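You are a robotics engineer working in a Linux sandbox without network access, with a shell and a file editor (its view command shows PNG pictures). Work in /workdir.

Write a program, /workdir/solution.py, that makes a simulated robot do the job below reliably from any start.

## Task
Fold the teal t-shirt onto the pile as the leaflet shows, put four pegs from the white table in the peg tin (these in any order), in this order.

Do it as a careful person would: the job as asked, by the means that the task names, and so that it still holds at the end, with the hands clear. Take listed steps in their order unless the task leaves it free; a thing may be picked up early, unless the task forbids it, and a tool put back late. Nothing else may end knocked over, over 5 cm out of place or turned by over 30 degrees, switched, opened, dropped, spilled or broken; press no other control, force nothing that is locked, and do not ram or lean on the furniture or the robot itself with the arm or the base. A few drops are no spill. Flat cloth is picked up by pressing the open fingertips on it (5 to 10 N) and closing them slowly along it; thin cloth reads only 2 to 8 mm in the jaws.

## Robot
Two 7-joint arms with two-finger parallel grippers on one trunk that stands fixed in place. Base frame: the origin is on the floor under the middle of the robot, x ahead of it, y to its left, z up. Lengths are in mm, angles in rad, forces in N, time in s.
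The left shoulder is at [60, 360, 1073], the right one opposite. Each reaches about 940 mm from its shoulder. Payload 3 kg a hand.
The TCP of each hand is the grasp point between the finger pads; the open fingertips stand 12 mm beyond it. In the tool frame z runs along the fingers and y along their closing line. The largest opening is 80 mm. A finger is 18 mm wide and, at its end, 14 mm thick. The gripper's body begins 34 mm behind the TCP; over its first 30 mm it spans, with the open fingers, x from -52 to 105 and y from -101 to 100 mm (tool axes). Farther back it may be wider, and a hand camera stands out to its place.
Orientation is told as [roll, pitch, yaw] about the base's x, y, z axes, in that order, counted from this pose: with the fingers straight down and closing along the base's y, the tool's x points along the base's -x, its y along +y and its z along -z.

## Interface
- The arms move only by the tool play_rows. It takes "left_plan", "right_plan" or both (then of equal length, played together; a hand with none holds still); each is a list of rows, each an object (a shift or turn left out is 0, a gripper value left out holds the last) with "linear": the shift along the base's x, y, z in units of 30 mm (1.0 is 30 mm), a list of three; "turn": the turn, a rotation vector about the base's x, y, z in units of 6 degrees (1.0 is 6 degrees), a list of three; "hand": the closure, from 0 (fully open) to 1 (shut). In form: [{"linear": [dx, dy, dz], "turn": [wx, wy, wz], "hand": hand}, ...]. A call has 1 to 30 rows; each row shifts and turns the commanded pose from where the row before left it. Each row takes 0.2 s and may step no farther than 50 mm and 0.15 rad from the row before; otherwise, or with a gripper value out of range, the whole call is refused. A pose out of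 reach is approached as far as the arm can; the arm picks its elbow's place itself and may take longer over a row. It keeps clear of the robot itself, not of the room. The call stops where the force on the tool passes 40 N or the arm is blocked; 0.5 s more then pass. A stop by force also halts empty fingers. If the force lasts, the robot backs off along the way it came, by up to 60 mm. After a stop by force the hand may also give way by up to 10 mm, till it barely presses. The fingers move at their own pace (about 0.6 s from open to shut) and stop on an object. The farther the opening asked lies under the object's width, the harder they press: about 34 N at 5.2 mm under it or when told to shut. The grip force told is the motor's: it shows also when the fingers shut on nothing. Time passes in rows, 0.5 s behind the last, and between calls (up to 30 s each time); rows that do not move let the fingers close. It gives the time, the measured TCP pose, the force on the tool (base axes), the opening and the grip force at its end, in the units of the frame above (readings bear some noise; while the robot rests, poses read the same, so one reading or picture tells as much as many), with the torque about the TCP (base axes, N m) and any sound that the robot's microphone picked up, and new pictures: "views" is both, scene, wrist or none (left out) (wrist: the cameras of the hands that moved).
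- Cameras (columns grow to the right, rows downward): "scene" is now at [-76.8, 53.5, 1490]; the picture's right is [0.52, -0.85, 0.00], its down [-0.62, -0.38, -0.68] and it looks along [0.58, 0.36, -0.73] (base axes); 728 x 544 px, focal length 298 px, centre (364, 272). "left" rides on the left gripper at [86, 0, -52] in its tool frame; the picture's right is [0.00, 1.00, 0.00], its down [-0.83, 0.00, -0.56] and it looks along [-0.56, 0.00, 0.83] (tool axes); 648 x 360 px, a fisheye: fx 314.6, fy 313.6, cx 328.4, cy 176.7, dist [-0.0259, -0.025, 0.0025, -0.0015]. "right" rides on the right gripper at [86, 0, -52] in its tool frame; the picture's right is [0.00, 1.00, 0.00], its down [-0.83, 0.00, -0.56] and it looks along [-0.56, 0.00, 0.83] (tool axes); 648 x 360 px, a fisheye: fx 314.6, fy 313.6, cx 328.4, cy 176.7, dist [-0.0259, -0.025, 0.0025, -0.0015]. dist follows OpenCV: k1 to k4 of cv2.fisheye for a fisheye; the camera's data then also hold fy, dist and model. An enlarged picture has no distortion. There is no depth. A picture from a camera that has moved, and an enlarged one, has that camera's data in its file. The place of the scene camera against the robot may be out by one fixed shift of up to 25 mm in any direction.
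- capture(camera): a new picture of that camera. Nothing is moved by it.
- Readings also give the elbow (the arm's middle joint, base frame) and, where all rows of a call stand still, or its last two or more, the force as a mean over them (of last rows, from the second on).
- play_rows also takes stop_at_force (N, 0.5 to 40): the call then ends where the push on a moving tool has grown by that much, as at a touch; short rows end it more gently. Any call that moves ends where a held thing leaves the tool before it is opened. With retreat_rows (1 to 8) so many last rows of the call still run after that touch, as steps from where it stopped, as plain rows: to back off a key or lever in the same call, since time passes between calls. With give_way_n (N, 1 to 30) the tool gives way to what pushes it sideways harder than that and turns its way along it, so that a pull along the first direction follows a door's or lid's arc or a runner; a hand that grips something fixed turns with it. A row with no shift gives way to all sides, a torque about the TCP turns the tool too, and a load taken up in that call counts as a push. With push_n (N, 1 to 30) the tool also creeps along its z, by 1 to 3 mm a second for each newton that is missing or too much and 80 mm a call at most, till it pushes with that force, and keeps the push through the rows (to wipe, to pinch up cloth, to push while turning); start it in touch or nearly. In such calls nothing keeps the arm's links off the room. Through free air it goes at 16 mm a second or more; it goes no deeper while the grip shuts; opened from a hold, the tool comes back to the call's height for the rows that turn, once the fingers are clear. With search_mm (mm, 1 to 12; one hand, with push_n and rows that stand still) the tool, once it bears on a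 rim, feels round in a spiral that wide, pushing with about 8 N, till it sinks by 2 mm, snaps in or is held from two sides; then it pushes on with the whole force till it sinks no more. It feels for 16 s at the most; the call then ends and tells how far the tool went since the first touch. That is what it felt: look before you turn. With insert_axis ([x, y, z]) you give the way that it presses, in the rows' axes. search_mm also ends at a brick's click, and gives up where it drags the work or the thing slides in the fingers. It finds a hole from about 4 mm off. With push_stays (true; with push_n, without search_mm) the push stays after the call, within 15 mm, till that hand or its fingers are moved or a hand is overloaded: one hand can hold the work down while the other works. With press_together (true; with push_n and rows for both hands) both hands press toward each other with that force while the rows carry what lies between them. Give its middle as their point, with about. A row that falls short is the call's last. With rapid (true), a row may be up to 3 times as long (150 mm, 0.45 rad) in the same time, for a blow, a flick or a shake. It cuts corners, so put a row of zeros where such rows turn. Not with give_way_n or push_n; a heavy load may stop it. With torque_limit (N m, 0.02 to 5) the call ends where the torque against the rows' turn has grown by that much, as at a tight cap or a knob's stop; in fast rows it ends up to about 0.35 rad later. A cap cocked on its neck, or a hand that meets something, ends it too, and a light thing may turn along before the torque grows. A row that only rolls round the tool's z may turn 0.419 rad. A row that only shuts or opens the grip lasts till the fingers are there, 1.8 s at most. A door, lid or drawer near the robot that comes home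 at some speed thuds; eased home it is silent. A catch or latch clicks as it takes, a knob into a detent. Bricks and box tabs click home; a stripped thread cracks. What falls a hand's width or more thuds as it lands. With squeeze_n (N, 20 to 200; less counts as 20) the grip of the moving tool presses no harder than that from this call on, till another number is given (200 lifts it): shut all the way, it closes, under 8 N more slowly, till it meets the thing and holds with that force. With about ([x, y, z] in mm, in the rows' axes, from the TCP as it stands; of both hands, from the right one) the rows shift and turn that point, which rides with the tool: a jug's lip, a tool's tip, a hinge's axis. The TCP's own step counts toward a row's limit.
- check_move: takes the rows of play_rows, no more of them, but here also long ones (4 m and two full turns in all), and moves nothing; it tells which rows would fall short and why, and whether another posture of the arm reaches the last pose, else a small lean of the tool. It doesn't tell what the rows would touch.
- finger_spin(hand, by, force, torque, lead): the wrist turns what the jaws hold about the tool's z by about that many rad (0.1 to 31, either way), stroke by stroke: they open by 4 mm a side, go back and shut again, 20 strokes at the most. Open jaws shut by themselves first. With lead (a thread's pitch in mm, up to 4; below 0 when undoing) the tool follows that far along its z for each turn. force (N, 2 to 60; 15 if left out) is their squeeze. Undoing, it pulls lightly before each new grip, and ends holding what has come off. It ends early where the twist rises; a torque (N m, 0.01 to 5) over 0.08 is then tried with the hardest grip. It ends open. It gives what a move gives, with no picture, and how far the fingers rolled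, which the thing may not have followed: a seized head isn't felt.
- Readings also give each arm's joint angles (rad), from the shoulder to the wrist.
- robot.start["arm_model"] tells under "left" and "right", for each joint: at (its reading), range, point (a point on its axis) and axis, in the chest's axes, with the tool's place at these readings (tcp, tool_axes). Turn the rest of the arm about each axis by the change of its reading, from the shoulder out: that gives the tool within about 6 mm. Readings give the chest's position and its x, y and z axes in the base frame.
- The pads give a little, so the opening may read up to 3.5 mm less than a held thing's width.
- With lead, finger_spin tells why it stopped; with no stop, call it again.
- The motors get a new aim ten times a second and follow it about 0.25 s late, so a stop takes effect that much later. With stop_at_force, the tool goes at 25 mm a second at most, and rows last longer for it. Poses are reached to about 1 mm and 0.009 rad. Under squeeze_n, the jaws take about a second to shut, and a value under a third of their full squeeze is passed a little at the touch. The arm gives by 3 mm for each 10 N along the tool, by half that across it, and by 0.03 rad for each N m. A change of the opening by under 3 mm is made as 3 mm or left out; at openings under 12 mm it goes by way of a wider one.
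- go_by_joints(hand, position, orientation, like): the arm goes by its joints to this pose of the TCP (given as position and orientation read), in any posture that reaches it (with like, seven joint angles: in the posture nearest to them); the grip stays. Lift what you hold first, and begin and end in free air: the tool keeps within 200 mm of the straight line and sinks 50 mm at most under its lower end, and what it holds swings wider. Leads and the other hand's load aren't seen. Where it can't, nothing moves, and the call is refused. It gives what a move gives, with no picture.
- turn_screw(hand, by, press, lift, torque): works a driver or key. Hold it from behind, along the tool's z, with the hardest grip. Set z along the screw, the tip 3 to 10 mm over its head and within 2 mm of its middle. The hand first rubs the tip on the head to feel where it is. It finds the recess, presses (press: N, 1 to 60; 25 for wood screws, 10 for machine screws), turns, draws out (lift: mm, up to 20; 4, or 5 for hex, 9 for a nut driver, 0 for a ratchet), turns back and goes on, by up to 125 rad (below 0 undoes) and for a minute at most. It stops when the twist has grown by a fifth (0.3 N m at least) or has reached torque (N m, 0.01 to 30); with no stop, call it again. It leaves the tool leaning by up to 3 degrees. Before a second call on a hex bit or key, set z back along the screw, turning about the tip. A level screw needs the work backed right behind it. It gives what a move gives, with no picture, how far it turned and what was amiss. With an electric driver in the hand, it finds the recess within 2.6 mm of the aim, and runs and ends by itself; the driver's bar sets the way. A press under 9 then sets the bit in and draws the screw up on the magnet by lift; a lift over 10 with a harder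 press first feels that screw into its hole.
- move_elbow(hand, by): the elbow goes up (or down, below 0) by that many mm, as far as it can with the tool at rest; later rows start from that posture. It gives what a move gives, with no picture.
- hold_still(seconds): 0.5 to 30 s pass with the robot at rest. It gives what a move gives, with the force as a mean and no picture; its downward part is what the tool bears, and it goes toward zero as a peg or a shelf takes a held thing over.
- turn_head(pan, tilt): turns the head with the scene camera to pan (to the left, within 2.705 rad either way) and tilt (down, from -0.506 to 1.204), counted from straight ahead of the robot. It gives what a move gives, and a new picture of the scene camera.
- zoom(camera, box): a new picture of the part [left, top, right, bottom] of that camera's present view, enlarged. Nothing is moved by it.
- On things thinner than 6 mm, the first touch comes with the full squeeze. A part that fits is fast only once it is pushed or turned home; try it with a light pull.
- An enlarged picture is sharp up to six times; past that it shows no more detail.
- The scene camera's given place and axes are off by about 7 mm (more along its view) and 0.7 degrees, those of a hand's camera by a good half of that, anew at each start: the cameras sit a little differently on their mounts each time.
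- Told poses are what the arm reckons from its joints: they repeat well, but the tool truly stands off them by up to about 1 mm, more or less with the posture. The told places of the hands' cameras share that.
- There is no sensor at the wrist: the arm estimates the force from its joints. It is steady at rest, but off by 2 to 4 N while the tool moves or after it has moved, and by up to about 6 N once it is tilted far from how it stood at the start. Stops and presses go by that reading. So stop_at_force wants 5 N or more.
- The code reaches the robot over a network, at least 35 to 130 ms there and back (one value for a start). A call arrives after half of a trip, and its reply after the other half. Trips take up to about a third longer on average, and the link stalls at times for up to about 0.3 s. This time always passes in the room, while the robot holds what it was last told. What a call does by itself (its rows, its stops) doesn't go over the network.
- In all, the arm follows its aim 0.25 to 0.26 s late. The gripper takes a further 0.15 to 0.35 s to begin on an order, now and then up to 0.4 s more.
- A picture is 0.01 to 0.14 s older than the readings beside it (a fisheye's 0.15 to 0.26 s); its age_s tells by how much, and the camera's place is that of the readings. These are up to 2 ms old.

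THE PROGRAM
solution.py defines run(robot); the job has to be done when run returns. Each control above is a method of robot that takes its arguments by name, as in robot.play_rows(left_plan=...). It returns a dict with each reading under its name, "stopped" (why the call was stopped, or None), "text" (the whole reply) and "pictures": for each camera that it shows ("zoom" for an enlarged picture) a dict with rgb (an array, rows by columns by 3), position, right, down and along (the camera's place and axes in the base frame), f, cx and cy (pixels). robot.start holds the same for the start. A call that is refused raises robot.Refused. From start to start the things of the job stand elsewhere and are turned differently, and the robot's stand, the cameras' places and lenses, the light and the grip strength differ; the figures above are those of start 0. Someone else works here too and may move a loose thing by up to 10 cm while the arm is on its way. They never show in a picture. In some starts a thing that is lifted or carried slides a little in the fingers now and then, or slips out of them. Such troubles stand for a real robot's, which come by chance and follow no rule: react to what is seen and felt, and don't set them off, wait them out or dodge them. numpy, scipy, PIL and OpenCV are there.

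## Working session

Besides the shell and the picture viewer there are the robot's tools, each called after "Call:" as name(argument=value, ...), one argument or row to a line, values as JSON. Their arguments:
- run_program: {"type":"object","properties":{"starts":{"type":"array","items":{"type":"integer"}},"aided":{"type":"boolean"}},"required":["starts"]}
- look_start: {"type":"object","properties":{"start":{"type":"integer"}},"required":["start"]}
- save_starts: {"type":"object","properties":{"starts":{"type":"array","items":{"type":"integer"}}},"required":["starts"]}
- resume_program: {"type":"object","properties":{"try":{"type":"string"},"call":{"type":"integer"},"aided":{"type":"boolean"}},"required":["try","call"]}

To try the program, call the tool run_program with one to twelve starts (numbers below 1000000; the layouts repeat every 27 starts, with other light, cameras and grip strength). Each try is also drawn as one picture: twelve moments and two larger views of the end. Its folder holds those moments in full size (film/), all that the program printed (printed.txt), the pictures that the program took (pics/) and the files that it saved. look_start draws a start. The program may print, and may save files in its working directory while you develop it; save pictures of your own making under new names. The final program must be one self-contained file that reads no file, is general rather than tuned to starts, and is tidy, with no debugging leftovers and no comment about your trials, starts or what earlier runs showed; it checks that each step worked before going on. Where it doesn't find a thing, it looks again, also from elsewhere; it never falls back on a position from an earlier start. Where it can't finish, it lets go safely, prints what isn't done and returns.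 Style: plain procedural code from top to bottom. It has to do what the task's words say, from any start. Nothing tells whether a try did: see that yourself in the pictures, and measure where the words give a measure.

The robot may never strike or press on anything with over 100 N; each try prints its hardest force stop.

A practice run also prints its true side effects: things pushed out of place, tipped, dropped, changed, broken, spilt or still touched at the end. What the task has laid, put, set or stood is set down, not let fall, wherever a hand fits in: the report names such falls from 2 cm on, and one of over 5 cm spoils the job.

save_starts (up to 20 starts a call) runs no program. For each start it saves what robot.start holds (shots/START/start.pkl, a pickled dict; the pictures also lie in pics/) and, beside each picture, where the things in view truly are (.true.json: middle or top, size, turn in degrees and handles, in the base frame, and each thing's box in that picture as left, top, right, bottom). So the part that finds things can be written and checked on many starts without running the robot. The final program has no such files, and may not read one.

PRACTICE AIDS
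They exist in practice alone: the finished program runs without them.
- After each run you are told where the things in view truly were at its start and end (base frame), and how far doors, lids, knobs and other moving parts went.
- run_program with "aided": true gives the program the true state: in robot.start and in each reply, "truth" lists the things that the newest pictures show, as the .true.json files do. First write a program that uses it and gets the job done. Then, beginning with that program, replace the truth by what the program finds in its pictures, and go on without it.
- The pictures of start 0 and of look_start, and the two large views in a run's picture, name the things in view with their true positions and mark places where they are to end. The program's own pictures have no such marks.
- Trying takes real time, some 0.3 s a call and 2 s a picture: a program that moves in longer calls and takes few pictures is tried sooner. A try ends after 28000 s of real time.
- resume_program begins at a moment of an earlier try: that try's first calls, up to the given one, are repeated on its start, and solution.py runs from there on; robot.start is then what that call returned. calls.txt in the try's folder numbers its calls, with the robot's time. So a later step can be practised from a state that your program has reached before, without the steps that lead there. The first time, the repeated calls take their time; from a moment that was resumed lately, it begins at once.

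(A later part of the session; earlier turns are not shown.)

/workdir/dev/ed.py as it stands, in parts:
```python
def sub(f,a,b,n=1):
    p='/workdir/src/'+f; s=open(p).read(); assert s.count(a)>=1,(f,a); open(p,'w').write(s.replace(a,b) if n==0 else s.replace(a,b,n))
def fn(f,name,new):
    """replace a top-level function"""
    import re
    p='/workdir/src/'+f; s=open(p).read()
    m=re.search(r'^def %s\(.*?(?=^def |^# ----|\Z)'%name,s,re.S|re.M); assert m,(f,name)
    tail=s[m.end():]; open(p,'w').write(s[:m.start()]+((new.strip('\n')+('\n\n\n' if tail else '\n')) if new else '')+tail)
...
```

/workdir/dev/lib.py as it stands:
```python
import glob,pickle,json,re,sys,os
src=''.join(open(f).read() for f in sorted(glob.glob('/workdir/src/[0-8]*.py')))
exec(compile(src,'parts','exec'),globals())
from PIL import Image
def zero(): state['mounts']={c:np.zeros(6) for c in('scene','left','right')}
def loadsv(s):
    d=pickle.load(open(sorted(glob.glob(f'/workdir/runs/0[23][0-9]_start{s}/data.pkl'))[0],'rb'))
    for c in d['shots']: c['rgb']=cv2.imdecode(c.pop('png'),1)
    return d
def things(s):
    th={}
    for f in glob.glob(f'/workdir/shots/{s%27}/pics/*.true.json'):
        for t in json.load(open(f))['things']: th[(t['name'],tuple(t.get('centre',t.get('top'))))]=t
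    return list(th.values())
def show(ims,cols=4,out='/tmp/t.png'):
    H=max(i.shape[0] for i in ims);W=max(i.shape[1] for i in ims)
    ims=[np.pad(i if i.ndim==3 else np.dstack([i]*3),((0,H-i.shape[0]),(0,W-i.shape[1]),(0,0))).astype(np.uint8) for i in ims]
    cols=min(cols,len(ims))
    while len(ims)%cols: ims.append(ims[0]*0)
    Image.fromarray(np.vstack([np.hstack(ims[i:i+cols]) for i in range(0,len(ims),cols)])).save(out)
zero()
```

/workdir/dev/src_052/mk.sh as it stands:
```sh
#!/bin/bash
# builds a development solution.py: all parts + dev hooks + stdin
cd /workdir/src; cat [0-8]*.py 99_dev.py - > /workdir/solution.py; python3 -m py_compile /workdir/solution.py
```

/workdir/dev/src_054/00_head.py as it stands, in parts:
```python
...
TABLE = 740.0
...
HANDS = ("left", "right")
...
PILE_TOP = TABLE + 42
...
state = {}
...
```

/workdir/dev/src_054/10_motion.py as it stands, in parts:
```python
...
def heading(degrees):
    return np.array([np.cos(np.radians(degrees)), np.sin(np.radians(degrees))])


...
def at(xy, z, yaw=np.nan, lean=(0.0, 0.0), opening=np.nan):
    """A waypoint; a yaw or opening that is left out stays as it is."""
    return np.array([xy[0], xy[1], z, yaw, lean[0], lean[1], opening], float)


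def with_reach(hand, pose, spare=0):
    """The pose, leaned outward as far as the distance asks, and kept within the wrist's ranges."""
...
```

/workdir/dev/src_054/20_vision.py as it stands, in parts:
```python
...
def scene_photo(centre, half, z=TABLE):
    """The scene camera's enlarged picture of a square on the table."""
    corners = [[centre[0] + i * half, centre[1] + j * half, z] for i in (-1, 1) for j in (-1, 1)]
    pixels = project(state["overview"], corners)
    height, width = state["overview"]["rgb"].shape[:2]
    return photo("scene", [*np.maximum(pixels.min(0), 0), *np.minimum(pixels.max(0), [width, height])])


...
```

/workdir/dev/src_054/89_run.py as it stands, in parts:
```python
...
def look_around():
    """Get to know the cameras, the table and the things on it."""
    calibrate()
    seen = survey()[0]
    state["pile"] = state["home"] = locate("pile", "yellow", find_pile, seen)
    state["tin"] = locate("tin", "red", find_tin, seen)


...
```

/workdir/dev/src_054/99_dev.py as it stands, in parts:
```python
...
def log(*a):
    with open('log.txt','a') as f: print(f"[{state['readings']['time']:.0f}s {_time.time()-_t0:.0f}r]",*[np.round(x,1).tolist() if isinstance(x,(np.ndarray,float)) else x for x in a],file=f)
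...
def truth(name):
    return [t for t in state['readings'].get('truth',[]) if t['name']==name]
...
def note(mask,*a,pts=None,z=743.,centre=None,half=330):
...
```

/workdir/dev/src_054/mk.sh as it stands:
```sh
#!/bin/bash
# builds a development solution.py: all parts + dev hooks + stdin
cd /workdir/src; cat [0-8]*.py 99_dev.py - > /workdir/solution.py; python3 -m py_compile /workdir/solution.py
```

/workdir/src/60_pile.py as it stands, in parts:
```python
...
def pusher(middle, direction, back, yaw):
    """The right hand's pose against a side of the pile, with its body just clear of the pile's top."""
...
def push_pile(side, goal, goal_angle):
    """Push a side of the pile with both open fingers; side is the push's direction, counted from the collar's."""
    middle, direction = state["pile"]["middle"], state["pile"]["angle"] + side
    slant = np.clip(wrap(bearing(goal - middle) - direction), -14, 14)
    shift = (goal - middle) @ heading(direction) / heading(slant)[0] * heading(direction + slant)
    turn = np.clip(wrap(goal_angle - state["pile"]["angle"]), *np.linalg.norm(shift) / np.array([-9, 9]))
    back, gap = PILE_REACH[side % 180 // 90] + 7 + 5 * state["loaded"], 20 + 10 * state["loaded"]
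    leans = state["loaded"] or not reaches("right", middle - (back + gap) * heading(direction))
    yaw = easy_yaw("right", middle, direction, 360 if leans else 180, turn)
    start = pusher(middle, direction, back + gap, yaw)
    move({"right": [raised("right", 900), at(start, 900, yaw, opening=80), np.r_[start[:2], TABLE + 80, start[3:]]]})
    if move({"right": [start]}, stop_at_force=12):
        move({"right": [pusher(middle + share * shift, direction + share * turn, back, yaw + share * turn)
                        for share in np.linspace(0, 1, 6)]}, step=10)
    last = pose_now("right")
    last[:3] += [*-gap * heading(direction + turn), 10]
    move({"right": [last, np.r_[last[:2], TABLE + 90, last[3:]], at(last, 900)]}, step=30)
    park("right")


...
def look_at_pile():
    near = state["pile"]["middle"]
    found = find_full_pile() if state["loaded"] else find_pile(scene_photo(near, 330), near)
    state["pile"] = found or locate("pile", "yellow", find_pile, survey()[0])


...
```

```bash
cd /workdir/runs; ls 054_start63/pics | awk -F_ '$1>405 && $1<450' | grep png | tr '\n' ' '; echo; ls 054_start56/pics | awk -F_ '($1>390 && $1<404)||($1>700&&$1<720)' | grep png| tr '\n' ' '; echo; ls 054_start73/pics | awk -F_ '($1>275 && $1<290)' | grep png| tr '\n' ' '
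```

```text
406_zoom.png 414_zoom.png 430_right.png 432_right.png 434_zoom.png 435_zoom.png 444_zoom.png 
392_zoom.png 701_zoom.png 702_zoom.png 703_zoom.png 709_zoom.png 710_scene.png 711_zoom.png 719_zoom.png 
281_zoom.png 282_scene.png 283_zoom.png 
```

```bash
cd /workdir/runs; ls 054_start63/pics | grep png | tr '\n' ' '; echo; grep -n "" 054_start63/calls.txt | sed -n '405,450p' | cut -c1-120
```

```text
000_left.png 000_right.png 000_scene.png 002_scene.png 004_left.png 005_zoom.png 006_right.png 007_zoom.png 010_left.png 011_zoom.png 012_right.png 013_zoom.png 015_left.png 016_zoom.png 017_right.png 018_zoom.png 021_left.png 022_zoom.png 023_right.png 024_zoom.png 029_zoom.png 030_zoom.png 031_zoom.png 032_zoom.png 033_zoom.png 034_zoom.png 035_zoom.png 036_zoom.png 039_left.png 052_zoom.png 053_zoom.png 054_zoom.png 057_left.png 070_zoom.png 071_zoom.png 072_zoom.png 074_right.png 087_zoom.png 088_zoom.png 089_zoom.png 092_left.png 106_zoom.png 107_zoom.png 108_zoom.png 111_right.png 124_zoom.png 125_zoom.png 126_zoom.png 129_left.png 142_zoom.png 143_zoom.png 144_zoom.png 145_scene.png 146_zoom.png 148_right.png 156_zoom.png 157_zoom.png 158_zoom.png 162_scene.png 163_zoom.png 165_left.png 184_zoom.png 185_zoom.png 186_zoom.png 187_scene.png 188_zoom.png 190_right.png 197_left.png 216_zoom.png 217_zoom.png 218_zoom.png 219_scene.png 220_zoom.png 222_right.png 228_left.png 237_zoom.png 244_right.png 251_left.png 269_scene.png 270_zoom.png 275_scene.png 276_zoom.png 282_scene.png 283_zoom.png 285_right.png 295_scene.png 296_zoom.png 298_right.png 306_right.png 316_scene.png 317_zoom.png 319_left.png 327_left.png 337_scene.png 338_zoom.png 340_left.png 349_scene.png 350_zoom.png 351_scene.png 352_zoom.png 360_scene.png 361_zoom.png 369_zoom.png 375_scene.png 376_zoom.png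 377_scene.png 378_zoom.png 379_zoom.png 386_zoom.png 387_zoom.png 388_zoom.png 389_zoom.png 390_zoom.png 397_zoom.png 404_zoom.png 405_scene.png 406_zoom.png 414_zoom.png 430_right.png 432_right.png 434_zoom.png 435_zoom.png 444_zoom.png 450_zoom.png 457_zoom.png 464_zoom.png 470_zoom.png 478_zoom.png 485_zoom.png 493_zoom.png 494_zoom.png 495_zoom.png 496_zoom.png 497_zoom.png 498_zoom.png 500_left.png 510_zoom.png 511_zoom.png 512_zoom.png 513_zoom.png 515_left.png 525_zoom.png 526_zoom.png 527_zoom.png 528_zoom.png 531_left.png 542_zoom.png 543_zoom.png 544_zoom.png 545_zoom.png 547_left.png 557_zoom.png 558_zoom.png 559_zoom.png 560_zoom.png 562_right.png 564_zoom.png 565_zoom.png 566_zoom.png 567_zoom.png 570_right.png 572_zoom.png 573_zoom.png 574_zoom.png 575_zoom.png 
405:405 741.1 s play_rows
406:406 744.5 s play_rows
407:407 746.8 s play_rows
408:408 749.4 s play_rows
409:409 749.5 s zoom
410:410 752.7 s play_rows
411:411 755.5 s play_rows
412:412 757.5 s play_rows
413:413 760.2 s play_rows
414:414 763.1 s play_rows
415:415 763.2 s zoom
416:416 766.1 s play_rows
417:417 769.0 s play_rows
418:418 771.1 s play_rows
419:419 773.3 s play_rows
420:420 775.2 s play_rows
421:421 777.3 s go_by_joints
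422:422 777.4 s zoom
423:423 780.0 s play_rows
424:424 782.9 s play_rows
425:425 785.1 s play_rows
426:426 787.1 s play_rows
427:427 790.0 s play_rows
428:428 790.1 s zoom
429:429 792.5 s play_rows
430:430 795.5 s play_rows
431:431 797.4 s play_rows
432:432 799.4 s play_rows
433:433 801.4 s play_rows
434:434 803.1 s go_by_joints
435:435 803.2 s zoom
436:436 808.1 s play_rows
437:437 812.1 s play_rows
438:438 814.5 s play_rows
439:439 816.6 s play_rows
440:440 820.0 s play_rows
441:441 822.1 s go_by_joints
442:442 822.2 s zoom
443:443 824.8 s play_rows
444:444 827.8 s play_rows
445:445 832.2 s play_rows
446:446 834.4 s play_rows
447:447 836.6 s play_rows
448:448 838.8 s go_by_joints
449:449 838.8 s zoom
450:450 839.0 s zoom
```

```bash
cd /workdir/runs; python3 - <<'EOF'
from PIL import Image, ImageDraw
fs=[f'054_start63/pics/{n}_zoom.png' for n in (435,444,450,457,464,470,478,485,493)]
W=520;H=390
im=Image.new('RGB',(W*3,H*3))
for i,f in enumerate(fs):
    a=Image.open(f).convert('RGB'); a.thumbnail((W,H)); ImageDraw.Draw(a).text((3,3),f[-12:],fill=(255,0,0)); im.paste(a,(i%3*W,i//3*H))
im.save('/tmp/t.png')
EOF
```

```text
(no output)
```

View /tmp/t.png

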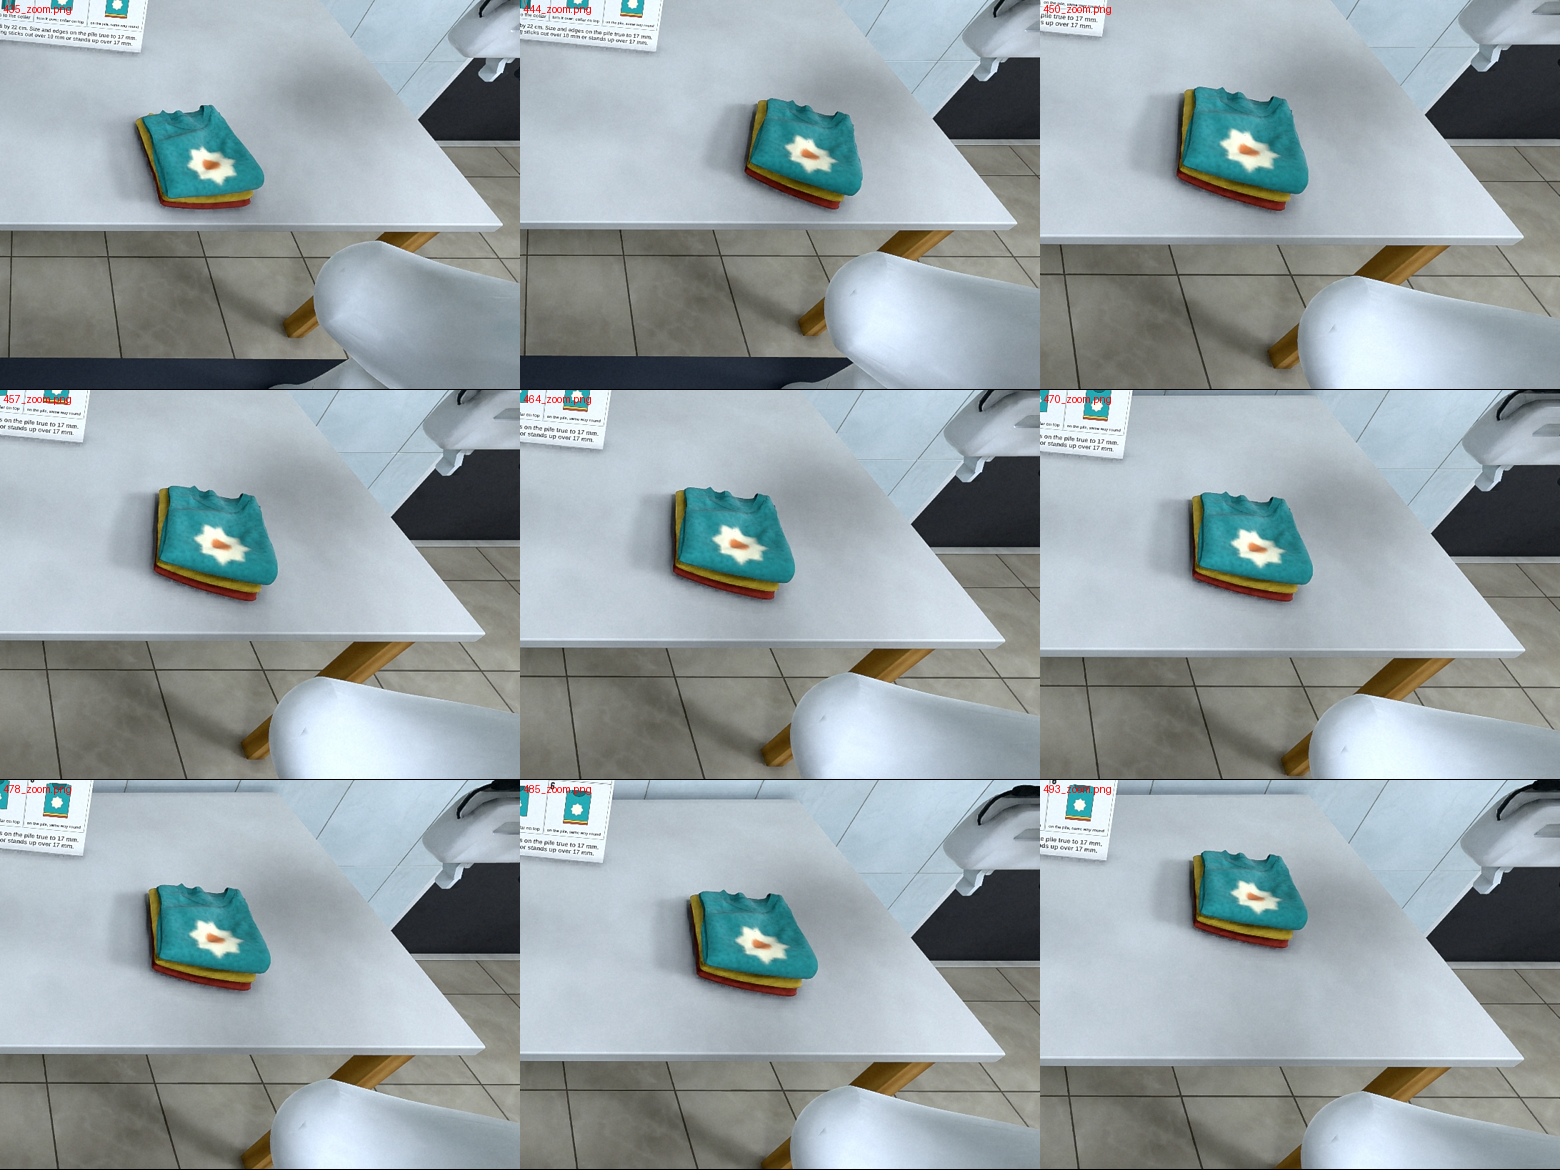

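```bash
cd /workdir/runs; grep -B6 "PILE 180" 054_start62/log.txt | cut -c1-200 | sed -n 1,24p; for s in 56 73 68 63 66 77; do echo == $s; grep -B5 -m1 "PILE 180" 054_start$s/log.txt | cut -c1-160|head -3; done; for s in 2 8 10; do echo == $s; grep -B5 -m1 "PILE 180" 056_start$s/log.txt | cut -c1-160|head -3; done
```

```text
[502s 1823r] #303 l [389, 600, 1100, 0, 0, 0] F[-1.9, -1.1, 0.5] o31.6 g0.0 r [390, -600, 1101, 0, 0, 0] F[0.7, -0.3, -0.7] o31.2 g0.1 
[502s 1825r] dock [550.0, -290.0] -2.2 0
[508s 1830r] #307 r [904, -601, 820, 152, 43, -12] F[0.5, 0.7, -0.5] o80.0 g0.1 
[511s 1833r] #308 r [903, -602, 784, 152, 43, -12] F[1.3, 3.0, 1.2] o80.0 g0.1 stopped in row 2 (right hand): the force on the tool changed by as much as was asked; the commanded pose now l
[512s 1835r] #309 r [923, -602, 900, 152, 37, -10] F[1.6, 1.9, -3.0] o80.0 g0.0 
[518s 1840r] #310 r [390, -601, 1100, 0, 0, 0] F[-0.2, -0.8, -0.7] o80.0 g0.1 
[518s 1840r] PILE 180 [778.9, -535.1] -28.0 []
[524s 1845r] #312 r [902, -602, 820, 152, 43, -12] F[2.4, 2.8, -2.0] o80.0 g0.2 
[526s 1847r] #313 r [902, -602, 788, 152, 43, -12] F[-0.6, 0.3, -1.7] o80.0 g0.1 stopped in row 2 (right hand): the force on the tool changed by as much as was asked; the commanded pose now l
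[528s 1849r] #314 r [922, -602, 900, 152, 35, -10] F[-0.1, 1.5, -2.1] o80.0 g0.1 
[533s 1852r] #315 r [391, -600, 1100, 0, 0, 0] F[1.7, 1.0, -1.9] o80.0 g0.2 
[533s 1854r] PILE 180 [778.3, -535.7] -28.0 []
[539s 1857r] #317 r [903, -602, 822, 152, 44, -12] F[2.9, 1.8, -0.7] o80.0 g0.0 
[541s 1860r] #318 r [902, -602, 785, 152, 43, -12] F[-0.1, 1.9, -0.9] o80.0 g0.1 stopped in row 2 (right hand): the force on the tool changed by as much as was asked; the commanded pose now l
[543s 1862r] #319 r [922, -603, 899, 152, 35, -10] F[1.3, 1.0, -2.1] o80.0 g0.0 
[548s 1865r] #320 r [390, -601, 1100, 0, 0, 0] F[0.9, -0.2, -0.2] o80.0 g0.0 
[548s 1866r] PILE 180 [778.9, -535.9] -28.0 []
[553s 1870r] #322 r [904, -603, 820, 152, 43, -13] F[2.1, 1.6, -2.1] o80.0 g0.0 
[556s 1873r] #323 r [904, -602, 785, 152, 43, -12] F[0.8, 1.8, 0.9] o80.0 g0.2 stopped in row 2 (right hand): the force on the tool changed by as much as was asked; the commanded pose now l
[558s 1876r] #324 r [923, -603, 899, 152, 36, -10] F[0.4, 1.4, -1.2] o80.0 g0.0 
[563s 1879r] #325 r [389, -599, 1100, 0, 0, 0] F[-0.2, 1.3, 0.0] o80.0 g0.0 
[563s 1880r] PILE 180 [779.4, -535.4] -28.0 []
[568s 1883r] #327 r [904, -601, 820, 152, 43, -12] F[-0.1, 1.8, -2.2] o80.0 g0.1 
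[571s 1886r] #328 r [903, -601, 785, 152, 43, -13] F[1.4, 1.3, -0.8] o80.0 g0.0 stopped in row 2 (right hand): the force on the tool changed by as much as was asked; the commanded pose now l
== 56
[571s 2298r] #331 r [906, -489, 768, 152, 27, -4] F[-1.7, -0.3, 0.7] o79.6 g0.1 
[577s 2306r] #332 r [674, -329, 758, 168, 0, 0] F[0.1, -0.6, 0.8] o79.6 g0.0 
[579s 2308r] #333 r [649, -313, 757, 169, 0, 0] F[1.0, -1.0, -0.3] o79.6 g0.0 
== 73
[366s 1361r] #227 r [871, -357, 820, 149, 9, 0] F[-1.6, -1.2, -0.3] o79.8 g0.0 
[369s 1363r] #228 r [872, -356, 759, 149, 9, 0] F[-0.7, -0.4, -0.2] o79.8 g0.1 
[376s 1372r] #229 r [672, -251, 756, 166, 0, 0] F[-0.3, -1.5, -0.4] o79.8 g0.1 
== 68
[325s 1179r] #204 r [919, -314, 820, 182, 29, 1] F[-0.3, -1.3, 1.6] o80.0 g0.0 
[327s 1181r] #205 r [919, -315, 769, 182, 29, 1] F[0.3, -2.5, 1.3] o80.0 g0.1 
[333s 1189r] #206 r [691, -289, 757, 185, 0, 0] F[2.9, -2.5, 0.7] o80.0 g0.6 
== 63
[593s 1990r] #343 r [858, -577, 765, 156, 13, -3] F[-0.9, -1.7, 1.8] o79.8 g0.0 
[600s 1999r] #344 r [674, -395, 757, 174, 0, 0] F[3.1, -1.3, 0.1] o79.8 g0.0 
[602s 2002r] #345 r [630, -350, 757, 178, 0, 0] F[1.7, -3.4, 2.1] o79.8 g0.1 
== 66
== 77
== 2
[33s 43r] #35 r [902, -493, 774, 148, 25, -4] F[-0.8, 0.6, 0.2] o80.0 g0.0 
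[39s 56r] #36 r [702, -372, 757, 171, 0, 0] F[-0.3, -0.1, -0.4] o80.0 g0.0 
[41s 58r] #37 r [721, -374, 901, 171, 0, 0] F[-0.2, -0.3, -0.1] o80.0 g0.1 
== 8
[34s 43r] #35 r [905, -606, 798, 152, 44, -13] F[-1.7, -0.2, -1.0] o80.0 g0.0 
[40s 50r] #36 r [721, -509, 772, 173, 1, 1] F[-1.4, -0.8, 1.7] o79.8 g0.1 stopped in row 27 (right hand): the force on the tool passed its limit at 40 N (the re
[42s 51r] #37 r [742, -511, 899, 173, 0, 0] F[1.0, 0.9, -2.6] o80.0 g0.0 
== 10
[35s 43r] #35 r [869, -401, 759, 176, 8, -1] F[-0.3, -0.9, 0.4] o80.1 g0.1 
[40s 49r] #36 r [681, -351, 756, 185, 0, 0] F[2.7, -1.5, 1.4] o80.1 g0.0 
[42s 51r] #37 r [700, -350, 900, 185, 0, 0] F[0.8, -1.3, 0.6] o80.1 g0.2 
```

```bash
cd /workdir/dev; python3 notes.py '056_start1,056_start10,056_start2,056_start8' 300 '1,45' 5; ls ../runs/056_start2; python3 - <<'EOF'
from PIL import Image
im=Image.new('RGB',(1200,600))
for i,s in enumerate((1,10,2,8)):
    for j in (0,1):
        im.paste(Image.open(f'/workdir/runs/056_start{s}/note0{j+1}.jpg').resize((300,300)),(300*i,300*j))
im.save('/tmp/t.png')
EOF
```

```text
calls.txt
film
film.png
log.txt
note01.jpg
note01.pkl
note02.jpg
note02.pkl
note03.jpg
note03.pkl
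note04.jpg
note04.pkl
note05.jpg
note05.pkl
pics
printed.txt
solution.py
```

View /tmp/t.png

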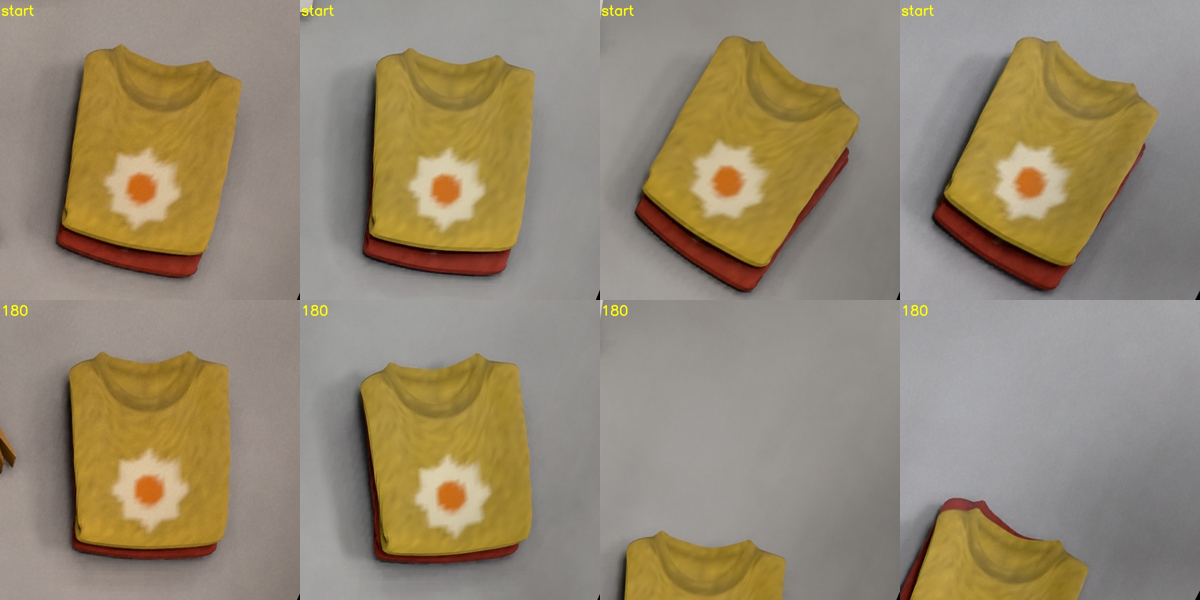

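```bash
cd /workdir/dev; cat > /tmp/e.py <<'EOF'
from ed import *
fn('60_pile.py','pusher','''def pusher(middle, direction, back, yaw):
    """The right hand's pose against a side of the pile, as low as its body lets it go over the pile's edge."""
    lean = 20 * state["loaded"] * heading(direction)
    pose = with_reach("right", at(middle - back * heading(direction), TABLE + 17, yaw, lean, 80), 8)
    cos, sin = heading(pose[4:6] @ heading(direction))
    pose[2] = max(TABLE + 17, PILE_TOP - 9 + 32 * state["loaded"] - 34 * cos - 52 * sin)
    return pose
''')
EOF
PYTHONPATH=. python3 /tmp/e.py; cd ../src; cat > /tmp/x7.py <<'EOF'
def setup(robot): pass
def run(robot):
    state.update(robot=robot,readings=dict(robot.start),opening=dict.fromkeys(HANDS,80.0),white={},steps=[],loaded=False,mounts={c:np.zeros(6) for c in('scene',*HANDS)})
    log('PILE start',[(t['centre'],t['yaw']) for n in('yellow','red') for t in truth('folded %s t-shirt'%n)])
    look_around()
    state['hem']=np.array([700.,0])
    def tr(tag):
        l=state['loaded']; state['loaded']=False; look_at_pile(); state['loaded']=l; m=state['pile']['middle']
        T=[(t['centre'],t['yaw']) for n in('yellow','red') for t in truth('folded %s t-shirt'%n)]
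        scene_photo(m,170,770); note(np.zeros(1,bool),0,tag,centre=m,half=170,z=770.)
        T2=[(t['centre'],t['yaw']) for n in('yellow','red') for t in truth('folded %s t-shirt'%n)]
        log('PILE',tag,m,state['pile']['angle'],T or T2)
    home=dict(state['pile'])
    push_pile(180,np.array([545.,home['middle'][1]+30]),-12); tr('180')
    state['loaded']=True
    push_pile(0,home['middle'],home['angle']); tr('0')
EOF
./mk.sh < /tmp/x7.py
```

```text
(no output)
```

Call:
run_program(
  starts=[9,2,19,8,14,11],
  aided=true,
)

```text
start 9: the program ran to its end; ended at 69 s after 53 calls; force stops 0; side effects: none; picture: runs/057_start9/film.png
truly, at the start (base frame, mm): teal t-shirt middle [611.0, -169.0, 763.0], its own corners (two of the hem, then the upper outer ends) [[581.0, -172.0, 751.0], [571.0, -192.0, 741.0], [654.0, -223.0, 741.0], [523.0, -112.0, 741.0]], the middle of its top edge [661.0, -131.0, 742.0], 22% lying open; peg middle [547.0, 198.0, 748.0], turned 180.0 degrees; peg tin inside top [517.0, 355.0, 744.0], turned -172.0 degrees; peg middle [595.0, -326.0, 748.0], turned 176.0 degrees; peg middle [485.0, -524.0, 748.0], turned 94.0 degrees; peg middle [526.0, -2.0, 748.0], turned -145.0 degrees; folded yellow t-shirt middle [731.0, -520.0, 771.0], turned -115.0 degrees; folded red t-shirt middle [725.0, -522.0, 750.0], turned -118.0 degrees; peg tin middle [517.0, 355.0, 762.0], turned -172.0 degrees
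truly, at the end (base frame, mm): teal t-shirt middle [611.0, -169.0, 763.0], its own corners (two of the hem, then the upper outer ends) [[581.0, -172.0, 751.0], [571.0, -192.0, 741.0], [654.0, -223.0, 741.0], [523.0, -112.0, 741.0]], the middle of its top edge [661.0, -131.0, 742.0], 22% lying open; peg middle [618.0, -525.0, 748.0], turned 83.0 degrees; peg tin inside top [517.0, 355.0, 744.0], turned -172.0 degrees; peg middle [595.0, -326.0, 748.0], turned 176.0 degrees; peg middle [526.0, -2.0, 748.0], turned -145.0 degrees; peg middle [547.0, 198.0, 748.0], turned 180.0 degrees; peg tin middle [517.0, 355.0, 762.0], turned -172.0 degrees

start 2: the program ran to its end; ended at 65 s after 53 calls; force stops 0; side effects: none; picture: runs/057_start2/film.png
truly, at the start (base frame, mm): teal t-shirt middle [666.0, -84.0, 763.0], its own corners (two of the hem, then the upper outer ends) [[637.0, -75.0, 751.0], [620.0, -88.0, 741.0], [681.0, -152.0, 741.0], [612.0, 5.0, 741.0]], the middle of its top edge [727.0, -72.0, 742.0], 23% lying open; peg middle [529.0, -646.0, 748.0], turned 30.0 degrees; peg tin inside top [806.0, 178.0, 744.0], turned -22.0 degrees; peg middle [752.0, -691.0, 748.0], turned 36.0 degrees; peg middle [540.0, 223.0, 748.0], turned -169.0 degrees; peg middle [609.0, 521.0, 748.0], turned -126.0 degrees; peg tin middle [806.0, 178.0, 762.0], turned -22.0 degrees; folded yellow t-shirt middle [782.0, -418.0, 771.0], turned -122.0 degrees; folded red t-shirt middle [775.0, -420.0, 750.0], turned -125.0 degrees
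truly, at the end (base frame, mm): teal t-shirt middle [666.0, -84.0, 763.0], its own corners (two of the hem, then the upper outer ends) [[637.0, -75.0, 751.0], [620.0, -88.0, 741.0], [681.0, -152.0, 741.0], [612.0, 5.0, 741.0]], the middle of its top edge [727.0, -72.0, 742.0], 23% lying open; peg middle [529.0, -646.0, 748.0], turned 30.0 degrees; peg tin inside top [806.0, 178.0, 744.0], turned -22.0 degrees; peg middle [752.0, -691.0, 748.0], turned 36.0 degrees; peg middle [540.0, 223.0, 748.0], turned -169.0 degrees; peg middle [609.0, 521.0, 748.0], turned -126.0 degrees

start 19: the program ran to its end; ended at 77 s after 53 calls; force stops 0; side effects: none; picture: runs/057_start19/film.png
truly, at the start (base frame, mm): teal t-shirt middle [617.0, 45.0, 763.0], its own corners (two of the hem, then the upper outer ends) [[590.0, 32.0, 751.0], [588.0, 10.0, 741.0], [676.0, 9.0, 741.0], [515.0, 69.0, 741.0]], the middle of its top edge [652.0, 97.0, 742.0], 23% lying open; peg middle [507.0, -423.0, 748.0], turned -50.0 degrees; peg tin inside top [864.0, 603.0, 744.0], turned -126.0 degrees; peg middle [575.0, -510.0, 748.0], turned -128.0 degrees; peg middle [642.0, 319.0, 748.0], turned -103.0 degrees; peg middle [526.0, 577.0, 748.0], turned -66.0 degrees; folded yellow t-shirt middle [750.0, -284.0, 771.0], turned -120.0 degrees; folded red t-shirt middle [743.0, -286.0, 750.0], turned -123.0 degrees
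truly, at the end (base frame, mm): teal t-shirt middle [617.0, 45.0, 763.0], its own corners (two of the hem, then the upper outer ends) [[590.0, 32.0, 751.0], [588.0, 10.0, 741.0], [676.0, 9.0, 741.0], [515.0, 69.0, 741.0]], the middle of its top edge [652.0, 97.0, 742.0], 23% lying open; peg middle [507.0, -423.0, 748.0], turned -50.0 degrees; peg tin inside top [864.0, 603.0, 744.0], turned -126.0 degrees; peg middle [575.0, -510.0, 748.0], turned -128.0 degrees; peg middle [642.0, 319.0, 748.0], turned -103.0 degrees; peg middle [526.0, 577.0, 748.0], turned -66.0 degrees

start 8: the program ran to its end; ended at 72 s after 53 calls; force stops 0; side effects: none; picture: runs/057_start8/film.png
truly, at the start (base frame, mm): teal t-shirt middle [664.0, -200.0, 763.0], its own corners (two of the hem, then the upper outer ends) [[634.0, -201.0, 751.0], [623.0, -220.0, 741.0], [704.0, -257.0, 741.0], [581.0, -137.0, 741.0]], the middle of its top edge [717.0, -166.0, 742.0], 22% lying open; peg middle [699.0, 354.0, 748.0], turned 60.0 degrees; peg tin inside top [794.0, 183.0, 744.0], turned -6.0 degrees; peg middle [765.0, -46.0, 748.0], turned 65.0 degrees; peg middle [536.0, -392.0, 748.0], turned -94.0 degrees; peg middle [503.0, -676.0, 748.0], turned -70.0 degrees; peg tin middle [794.0, 183.0, 762.0], turned -6.0 degrees
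truly, at the end (base frame, mm): teal t-shirt middle [664.0, -200.0, 763.0], its own corners (two of the hem, then the upper outer ends) [[634.0, -201.0, 751.0], [623.0, -220.0, 741.0], [704.0, -257.0, 741.0], [581.0, -137.0, 741.0]], the middle of its top edge [717.0, -166.0, 742.0], 22% lying open; peg middle [699.0, 354.0, 748.0], turned 60.0 degrees; peg tin inside top [794.0, 183.0, 744.0], turned -6.0 degrees; peg middle [765.0, -46.0, 748.0], turned 65.0 degrees; peg middle [488.0, -369.0, 748.0], turned -158.0 degrees; peg middle [503.0, -676.0, 748.0], turned -70.0 degrees

start 14: the program ran to its end; ended at 65 s after 49 calls; force stops 1, the hardest at 40 N; side effects: child pile was pushed out of place; picture: runs/057_start14/film.png
truly, at the start (base frame, mm): teal t-shirt middle [686.0, 42.0, 763.0], its own corners (two of the hem, then the upper outer ends) [[656.0, 38.0, 751.0], [647.0, 19.0, 741.0], [730.0, -12.0, 741.0], [598.0, 98.0, 741.0]], the middle of its top edge [736.0, 80.0, 742.0], 23% lying open; peg middle [483.0, -610.0, 748.0], turned -93.0 degrees; peg tin inside top [880.0, 602.0, 744.0], turned -88.0 degrees; peg middle [561.0, 358.0, 748.0], turned 149.0 degrees; peg middle [585.0, -426.0, 748.0], turned -21.0 degrees; peg middle [634.0, 528.0, 748.0], turned -64.0 degrees; folded yellow t-shirt middle [776.0, -316.0, 771.0], turned -89.0 degrees; folded red t-shirt middle [775.0, -324.0, 750.0], turned -91.0 degrees; leaflet middle [932.0, 94.0, 873.0], turned -92.0 degrees
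truly, at the end (base frame, mm): teal t-shirt middle [686.0, 42.0, 763.0], its own corners (two of the hem, then the upper outer ends) [[656.0, 38.0, 751.0], [647.0, 19.0, 741.0], [730.0, -12.0, 741.0], [598.0, 98.0, 741.0]], the middle of its top edge [736.0, 80.0, 742.0], 23% lying open; peg middle [483.0, -610.0, 748.0], turned -93.0 degrees; peg tin inside top [880.0, 602.0, 744.0], turned -88.0 degrees; peg middle [561.0, 358.0, 748.0], turned 149.0 degrees; peg middle [585.0, -426.0, 748.0], turned -21.0 degrees; peg middle [634.0, 528.0, 748.0], turned -64.0 degrees

start 11: the program ran to its end; ended at 57 s after 45 calls; force stops 0; side effects: none; picture: runs/057_start11/film.png
truly, at the start (base frame, mm): teal t-shirt middle [610.0, -9.0, 763.0], its own corners (two of the hem, then the upper outer ends) [[582.0, -19.0, 751.0], [576.0, -40.0, 741.0], [663.0, -54.0, 741.0], [513.0, 29.0, 741.0]], the middle of its top edge [652.0, 37.0, 742.0], 23% lying open; peg middle [763.0, -168.0, 748.0], turned 105.0 degrees; peg tin inside top [873.0, 356.0, 744.0], turned -145.0 degrees; peg middle [494.0, 436.0, 748.0], turned 81.0 degrees; peg middle [522.0, -263.0, 748.0], turned 162.0 degrees; peg middle [450.0, 269.0, 748.0], turned -116.0 degrees; leaflet middle [975.0, -73.0, 873.0], turned -81.0 degrees; folded yellow t-shirt middle [713.0, -487.0, 771.0], turned -63.0 degrees; peg tin middle [873.0, 356.0, 762.0], turned -145.0 degrees
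truly, at the end (base frame, mm): teal t-shirt middle [610.0, -9.0, 763.0], its own corners (two of the hem, then the upper outer ends) [[582.0, -19.0, 751.0], [576.0, -40.0, 741.0], [663.0, -54.0, 741.0], [513.0, 29.0, 741.0]], the middle of its top edge [652.0, 37.0, 742.0], 23% lying open; peg middle [763.0, -168.0, 748.0], turned 105.0 degrees; peg tin inside top [873.0, 356.0, 744.0], turned -145.0 degrees; peg middle [494.0, 436.0, 748.0], turned 81.0 degrees; peg middle [522.0, -263.0, 748.0], turned 162.0 degrees; peg middle [450.0, 269.0, 748.0], turned -116.0 degrees
```

```bash
cd /workdir; for d in runs/057*; do echo $d; grep -E -B5 "PILE [01]" $d/log.txt | grep -v -E "NOTE|1100|1101|1099" | cut -c1-200; done
```

```text
runs/057_start11
[30s 42r] #32 r [840, -427, 757, 27, 0, 0] F[0.8, 0.6, -0.8] o79.9 g0.0 
[34s 48r] #33 r [695, -500, 758, 11, 0, 0] F[1.0, 2.3, 0.4] o79.9 g0.1 
[36s 50r] #34 r [715, -495, 899, 11, 0, 0] F[0.8, 0.8, -2.2] o79.9 g0.0 
[39s 53r] PILE 180 [571.4, -527.8] 13.0 [([572.0, -524.0, 771.0], -77.0), ([582.0, -526.0, 750.0], -79.0)]
--
[45s 57r] #39 r [419, -563, 756, 13, 18, 6] F[-1.1, -0.3, 1.2] o79.9 g0.1 
[51s 65r] #40 r [601, -550, 757, 27, 17, 9] F[0.5, 0.7, 1.5] o79.9 g0.1 
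[53s 67r] #41 r [574, -564, 899, 27, 0, 0] F[0.6, 0.6, -0.2] o79.9 g0.0 
[57s 71r] PILE 0 [706.3, -489.6] 29.0 []
runs/057_start14
[30s 44r] #32 r [917, -312, 769, 182, 29, 2] F[-1.2, 1.0, 3.8] o80.0 g0.2 
[37s 53r] #33 r [663, -315, 756, 168, 0, 0] F[0.4, 1.7, 2.3] o80.0 g0.0 
[39s 55r] #34 r [683, -318, 899, 168, 0, 0] F[0.9, 0.7, 0.8] o80.0 g0.0 
[44s 64r] PILE 180 [535.1, -292.5] -8.0 []
--
[52s 68r] #43 r [381, -271, 763, -8, 9, -6] F[0.4, 1.0, 3.0] o80.0 g0.1 J[-2.2, -0.4, 2.5, 2.9, -0.3, -0.2, 0.8] 
[55s 70r] #44 r [436, -280, 761, -7, 11, -4] F[0.6, 2.2, 3.7] o80.0 g0.0 J[-2.3, -0.5, 2.4, 2.7, -1.2, -0.2, 1.5] stopped in row 8 (right hand): the force on the tool passed its limit at 40 N (the rea
[57s 72r] #45 r [406, -281, 900, -7, 0, 0] F[0.0, 1.2, -0.5] o80.0 g0.1 J[-2.2, 0.3, 2.4, 2.8, -0.4, 0.6, 0.6] 
[65s 77r] PILE 0 [555.3, -291.8] -4.0 []
runs/057_start19
[35s 46r] #32 r [871, -357, 757, 149, 8, 0] F[1.7, -1.0, 3.3] o80.2 g0.0 
[41s 53r] #33 r [680, -251, 757, 168, 0, 0] F[1.9, -0.1, 0.6] o80.2 g0.1 
[43s 54r] #34 r [700, -255, 900, 168, 0, 0] F[1.5, -0.9, -0.8] o80.2 g0.1 
[48s 63r] PILE 180 [556.8, -227.5] -8.0 []
--
[57s 69r] #43 r [402, -205, 760, -8, 13, -6] F[1.4, -0.8, 2.1] o80.2 g0.1 J[-2.0, -0.5, 2.5, 2.8, -0.2, -0.2, 0.9] 
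[63s 75r] #44 r [641, -220, 757, -30, 17, -10] F[1.2, -0.1, 1.6] o80.2 g0.0 J[-2.5, -0.7, 2.7, 2.1, -0.1, 0.1, 1.0] 
[65s 77r] #45 r [615, -205, 900, -31, 0, 0] F[1.3, -0.4, 0.3] o80.2 g0.0 J[-2.4, -0.4, 2.7, 2.1, 0.2, 0.7, 0.6] 
[69s 79r] #46 r [392, -599, 1102, 0, 0, 0] F[0.9, -0.6, 0.8] o80.2 g0.2 J[-2.6, 0.9, 2.2, 2.4, -0.7, 1.4, -0.0] 
[76s 91r] PILE 0 [740.6, -285.2] -26.0 []
runs/057_start2
[29s 44r] #32 r [900, -492, 763, 148, 23, -4] F[-2.6, 0.0, 3.5] o80.0 g0.1 
[36s 51r] #33 r [688, -372, 755, 168, 0, 0] F[1.4, 0.2, 0.3] o80.0 g0.0 
[38s 53r] #34 r [708, -377, 899, 168, 0, 0] F[-0.1, -1.3, -1.2] o80.0 g0.1 
[42s 61r] PILE 180 [561.2, -352.4] -8.0 [([563.0, -351.0, 771.0], -99.0)]
--
[50s 65r] #43 r [407, -331, 762, -8, 9, -4] F[-1.4, -0.2, 0.8] o80.0 g0.0 J[-1.6, -0.8, 2.1, 2.7, 1.8, 0.5, -0.9] 
[57s 73r] #44 r [674, -350, 758, -32, 17, -11] F[-0.4, 0.4, -0.6] o80.0 g0.0 J[-2.0, -1.2, 2.2, 2.0, 1.5, 0.6, -0.2] 
[59s 74r] #45 r [649, -334, 900, -32, 0, 0] F[-1.0, -0.3, -0.2] o80.0 g0.0 J[-2.0, -0.9, 1.9, 2.0, 1.0, 1.1, -0.0] 
[64s 83r] PILE 0 [767.9, -421.6] -28.0 []
runs/057_start8
[35s 47r] #32 r [906, -604, 786, 152, 43, -12] F[-2.3, -0.5, 2.2] o80.0 g0.0 
[41s 56r] #33 r [677, -508, 756, 168, 0, 0] F[0.7, -0.9, -1.9] o80.0 g0.0 
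[43s 58r] #34 r [696, -512, 900, 168, 0, 0] F[-0.8, 0.0, -1.4] o80.0 g0.0 
[48s 68r] PILE 180 [550.7, -489.8] -8.0 [([552.0, -488.0, 771.0], -99.0), ([559.0, -498.0, 750.0], -102.0)]
--
[56s 71r] #43 r [396, -469, 763, -8, 9, 1] F[-1.0, 1.4, -1.6] o80.0 g0.0 
[62s 79r] #44 r [669, -478, 757, -28, 17, -10] F[-2.1, 0.0, -0.8] o80.0 g0.1 
[65s 82r] #45 r [643, -464, 900, -28, 0, 0] F[0.2, 0.0, -1.3] o80.0 g0.1 J[0.6, 0.5, -0.8, 2.0, 0.5, 0.8, -0.0] 
[70s 91r] PILE 0 [766.7, -553.1] -21.0 []
runs/057_start9
[34s 47r] #32 r [859, -579, 757, 156, 14, -4] F[0.9, -0.4, -0.1] o79.9 g0.1 
[39s 53r] #33 r [664, -514, 756, 168, 0, 0] F[2.9, 0.2, 0.0] o79.9 g0.0 
[41s 55r] #34 r [683, -518, 900, 168, 0, 0] F[2.4, -1.6, -1.6] o79.9 g0.1 
[46s 64r] PILE 180 [538.3, -492.6] -8.0 [([540.0, -490.0, 771.0], -99.0), ([546.0, -502.0, 750.0], -102.0)]
--
[53s 69r] #43 r [384, -471, 764, -8, 8, 1] F[-0.2, -0.5, -1.1] o79.9 g0.0 J[-0.9, 0.4, 0.7, 2.8, 1.0, -0.2, -1.1] 
[60s 77r] #44 r [616, -470, 756, -24, 18, -8] F[2.4, -1.9, 0.0] o79.9 g0.0 
[62s 79r] #45 r [587, -458, 900, -24, 0, 0] F[1.2, -2.8, -4.1] o79.9 g0.1 J[0.8, 0.4, -1.0, 2.2, 0.5, 0.7, -0.1] 
[67s 88r] PILE 0 [739.3, -503.9] -11.0 []
```

```bash
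cd /workdir/dev; cat > /tmp/e.py <<'EOF'
from ed import *
fn('60_pile.py','pusher','''def pusher(middle, direction, back, yaw, rise=0):
    """The right hand's pose against a side of the pile's lowest shirt, as far as its body lets it go down to that."""
    lean = 20 * state["loaded"] * heading(direction)
    pose = with_reach("right", at(middle - back * heading(direction), TABLE + 17, yaw, lean, 80), 8)
    cos, sin = heading(pose[4:6] @ heading(direction))
    pose[2] = max(TABLE + 17 + 2 * state["loaded"] + rise, PILE_TOP - 9 - 34 * cos - 52 * sin)
    return pose
''')
sub('60_pile.py','back, yaw + share * turn)','back, yaw + share * turn, 5 * share)')
EOF
PYTHONPATH=. python3 /tmp/e.py; cd ../src; python3 - <<'EOF'
s=open('/tmp/x7.py').read()
a=s.index("    push_pile(180")
s=s[:a]+'''    for k in range(3):
        state['loaded']=False
        push_pile(180,np.array([535.+10*k,home['middle'][1]+30]),-12); tr('180')
        state['loaded']=True
        push_pile(0,home['middle'],home['angle']); tr('0')
'''
open('/tmp/x7.py','w').write(s)
EOF
./mk.sh < /tmp/x7.py
```

```text
(no output)
```

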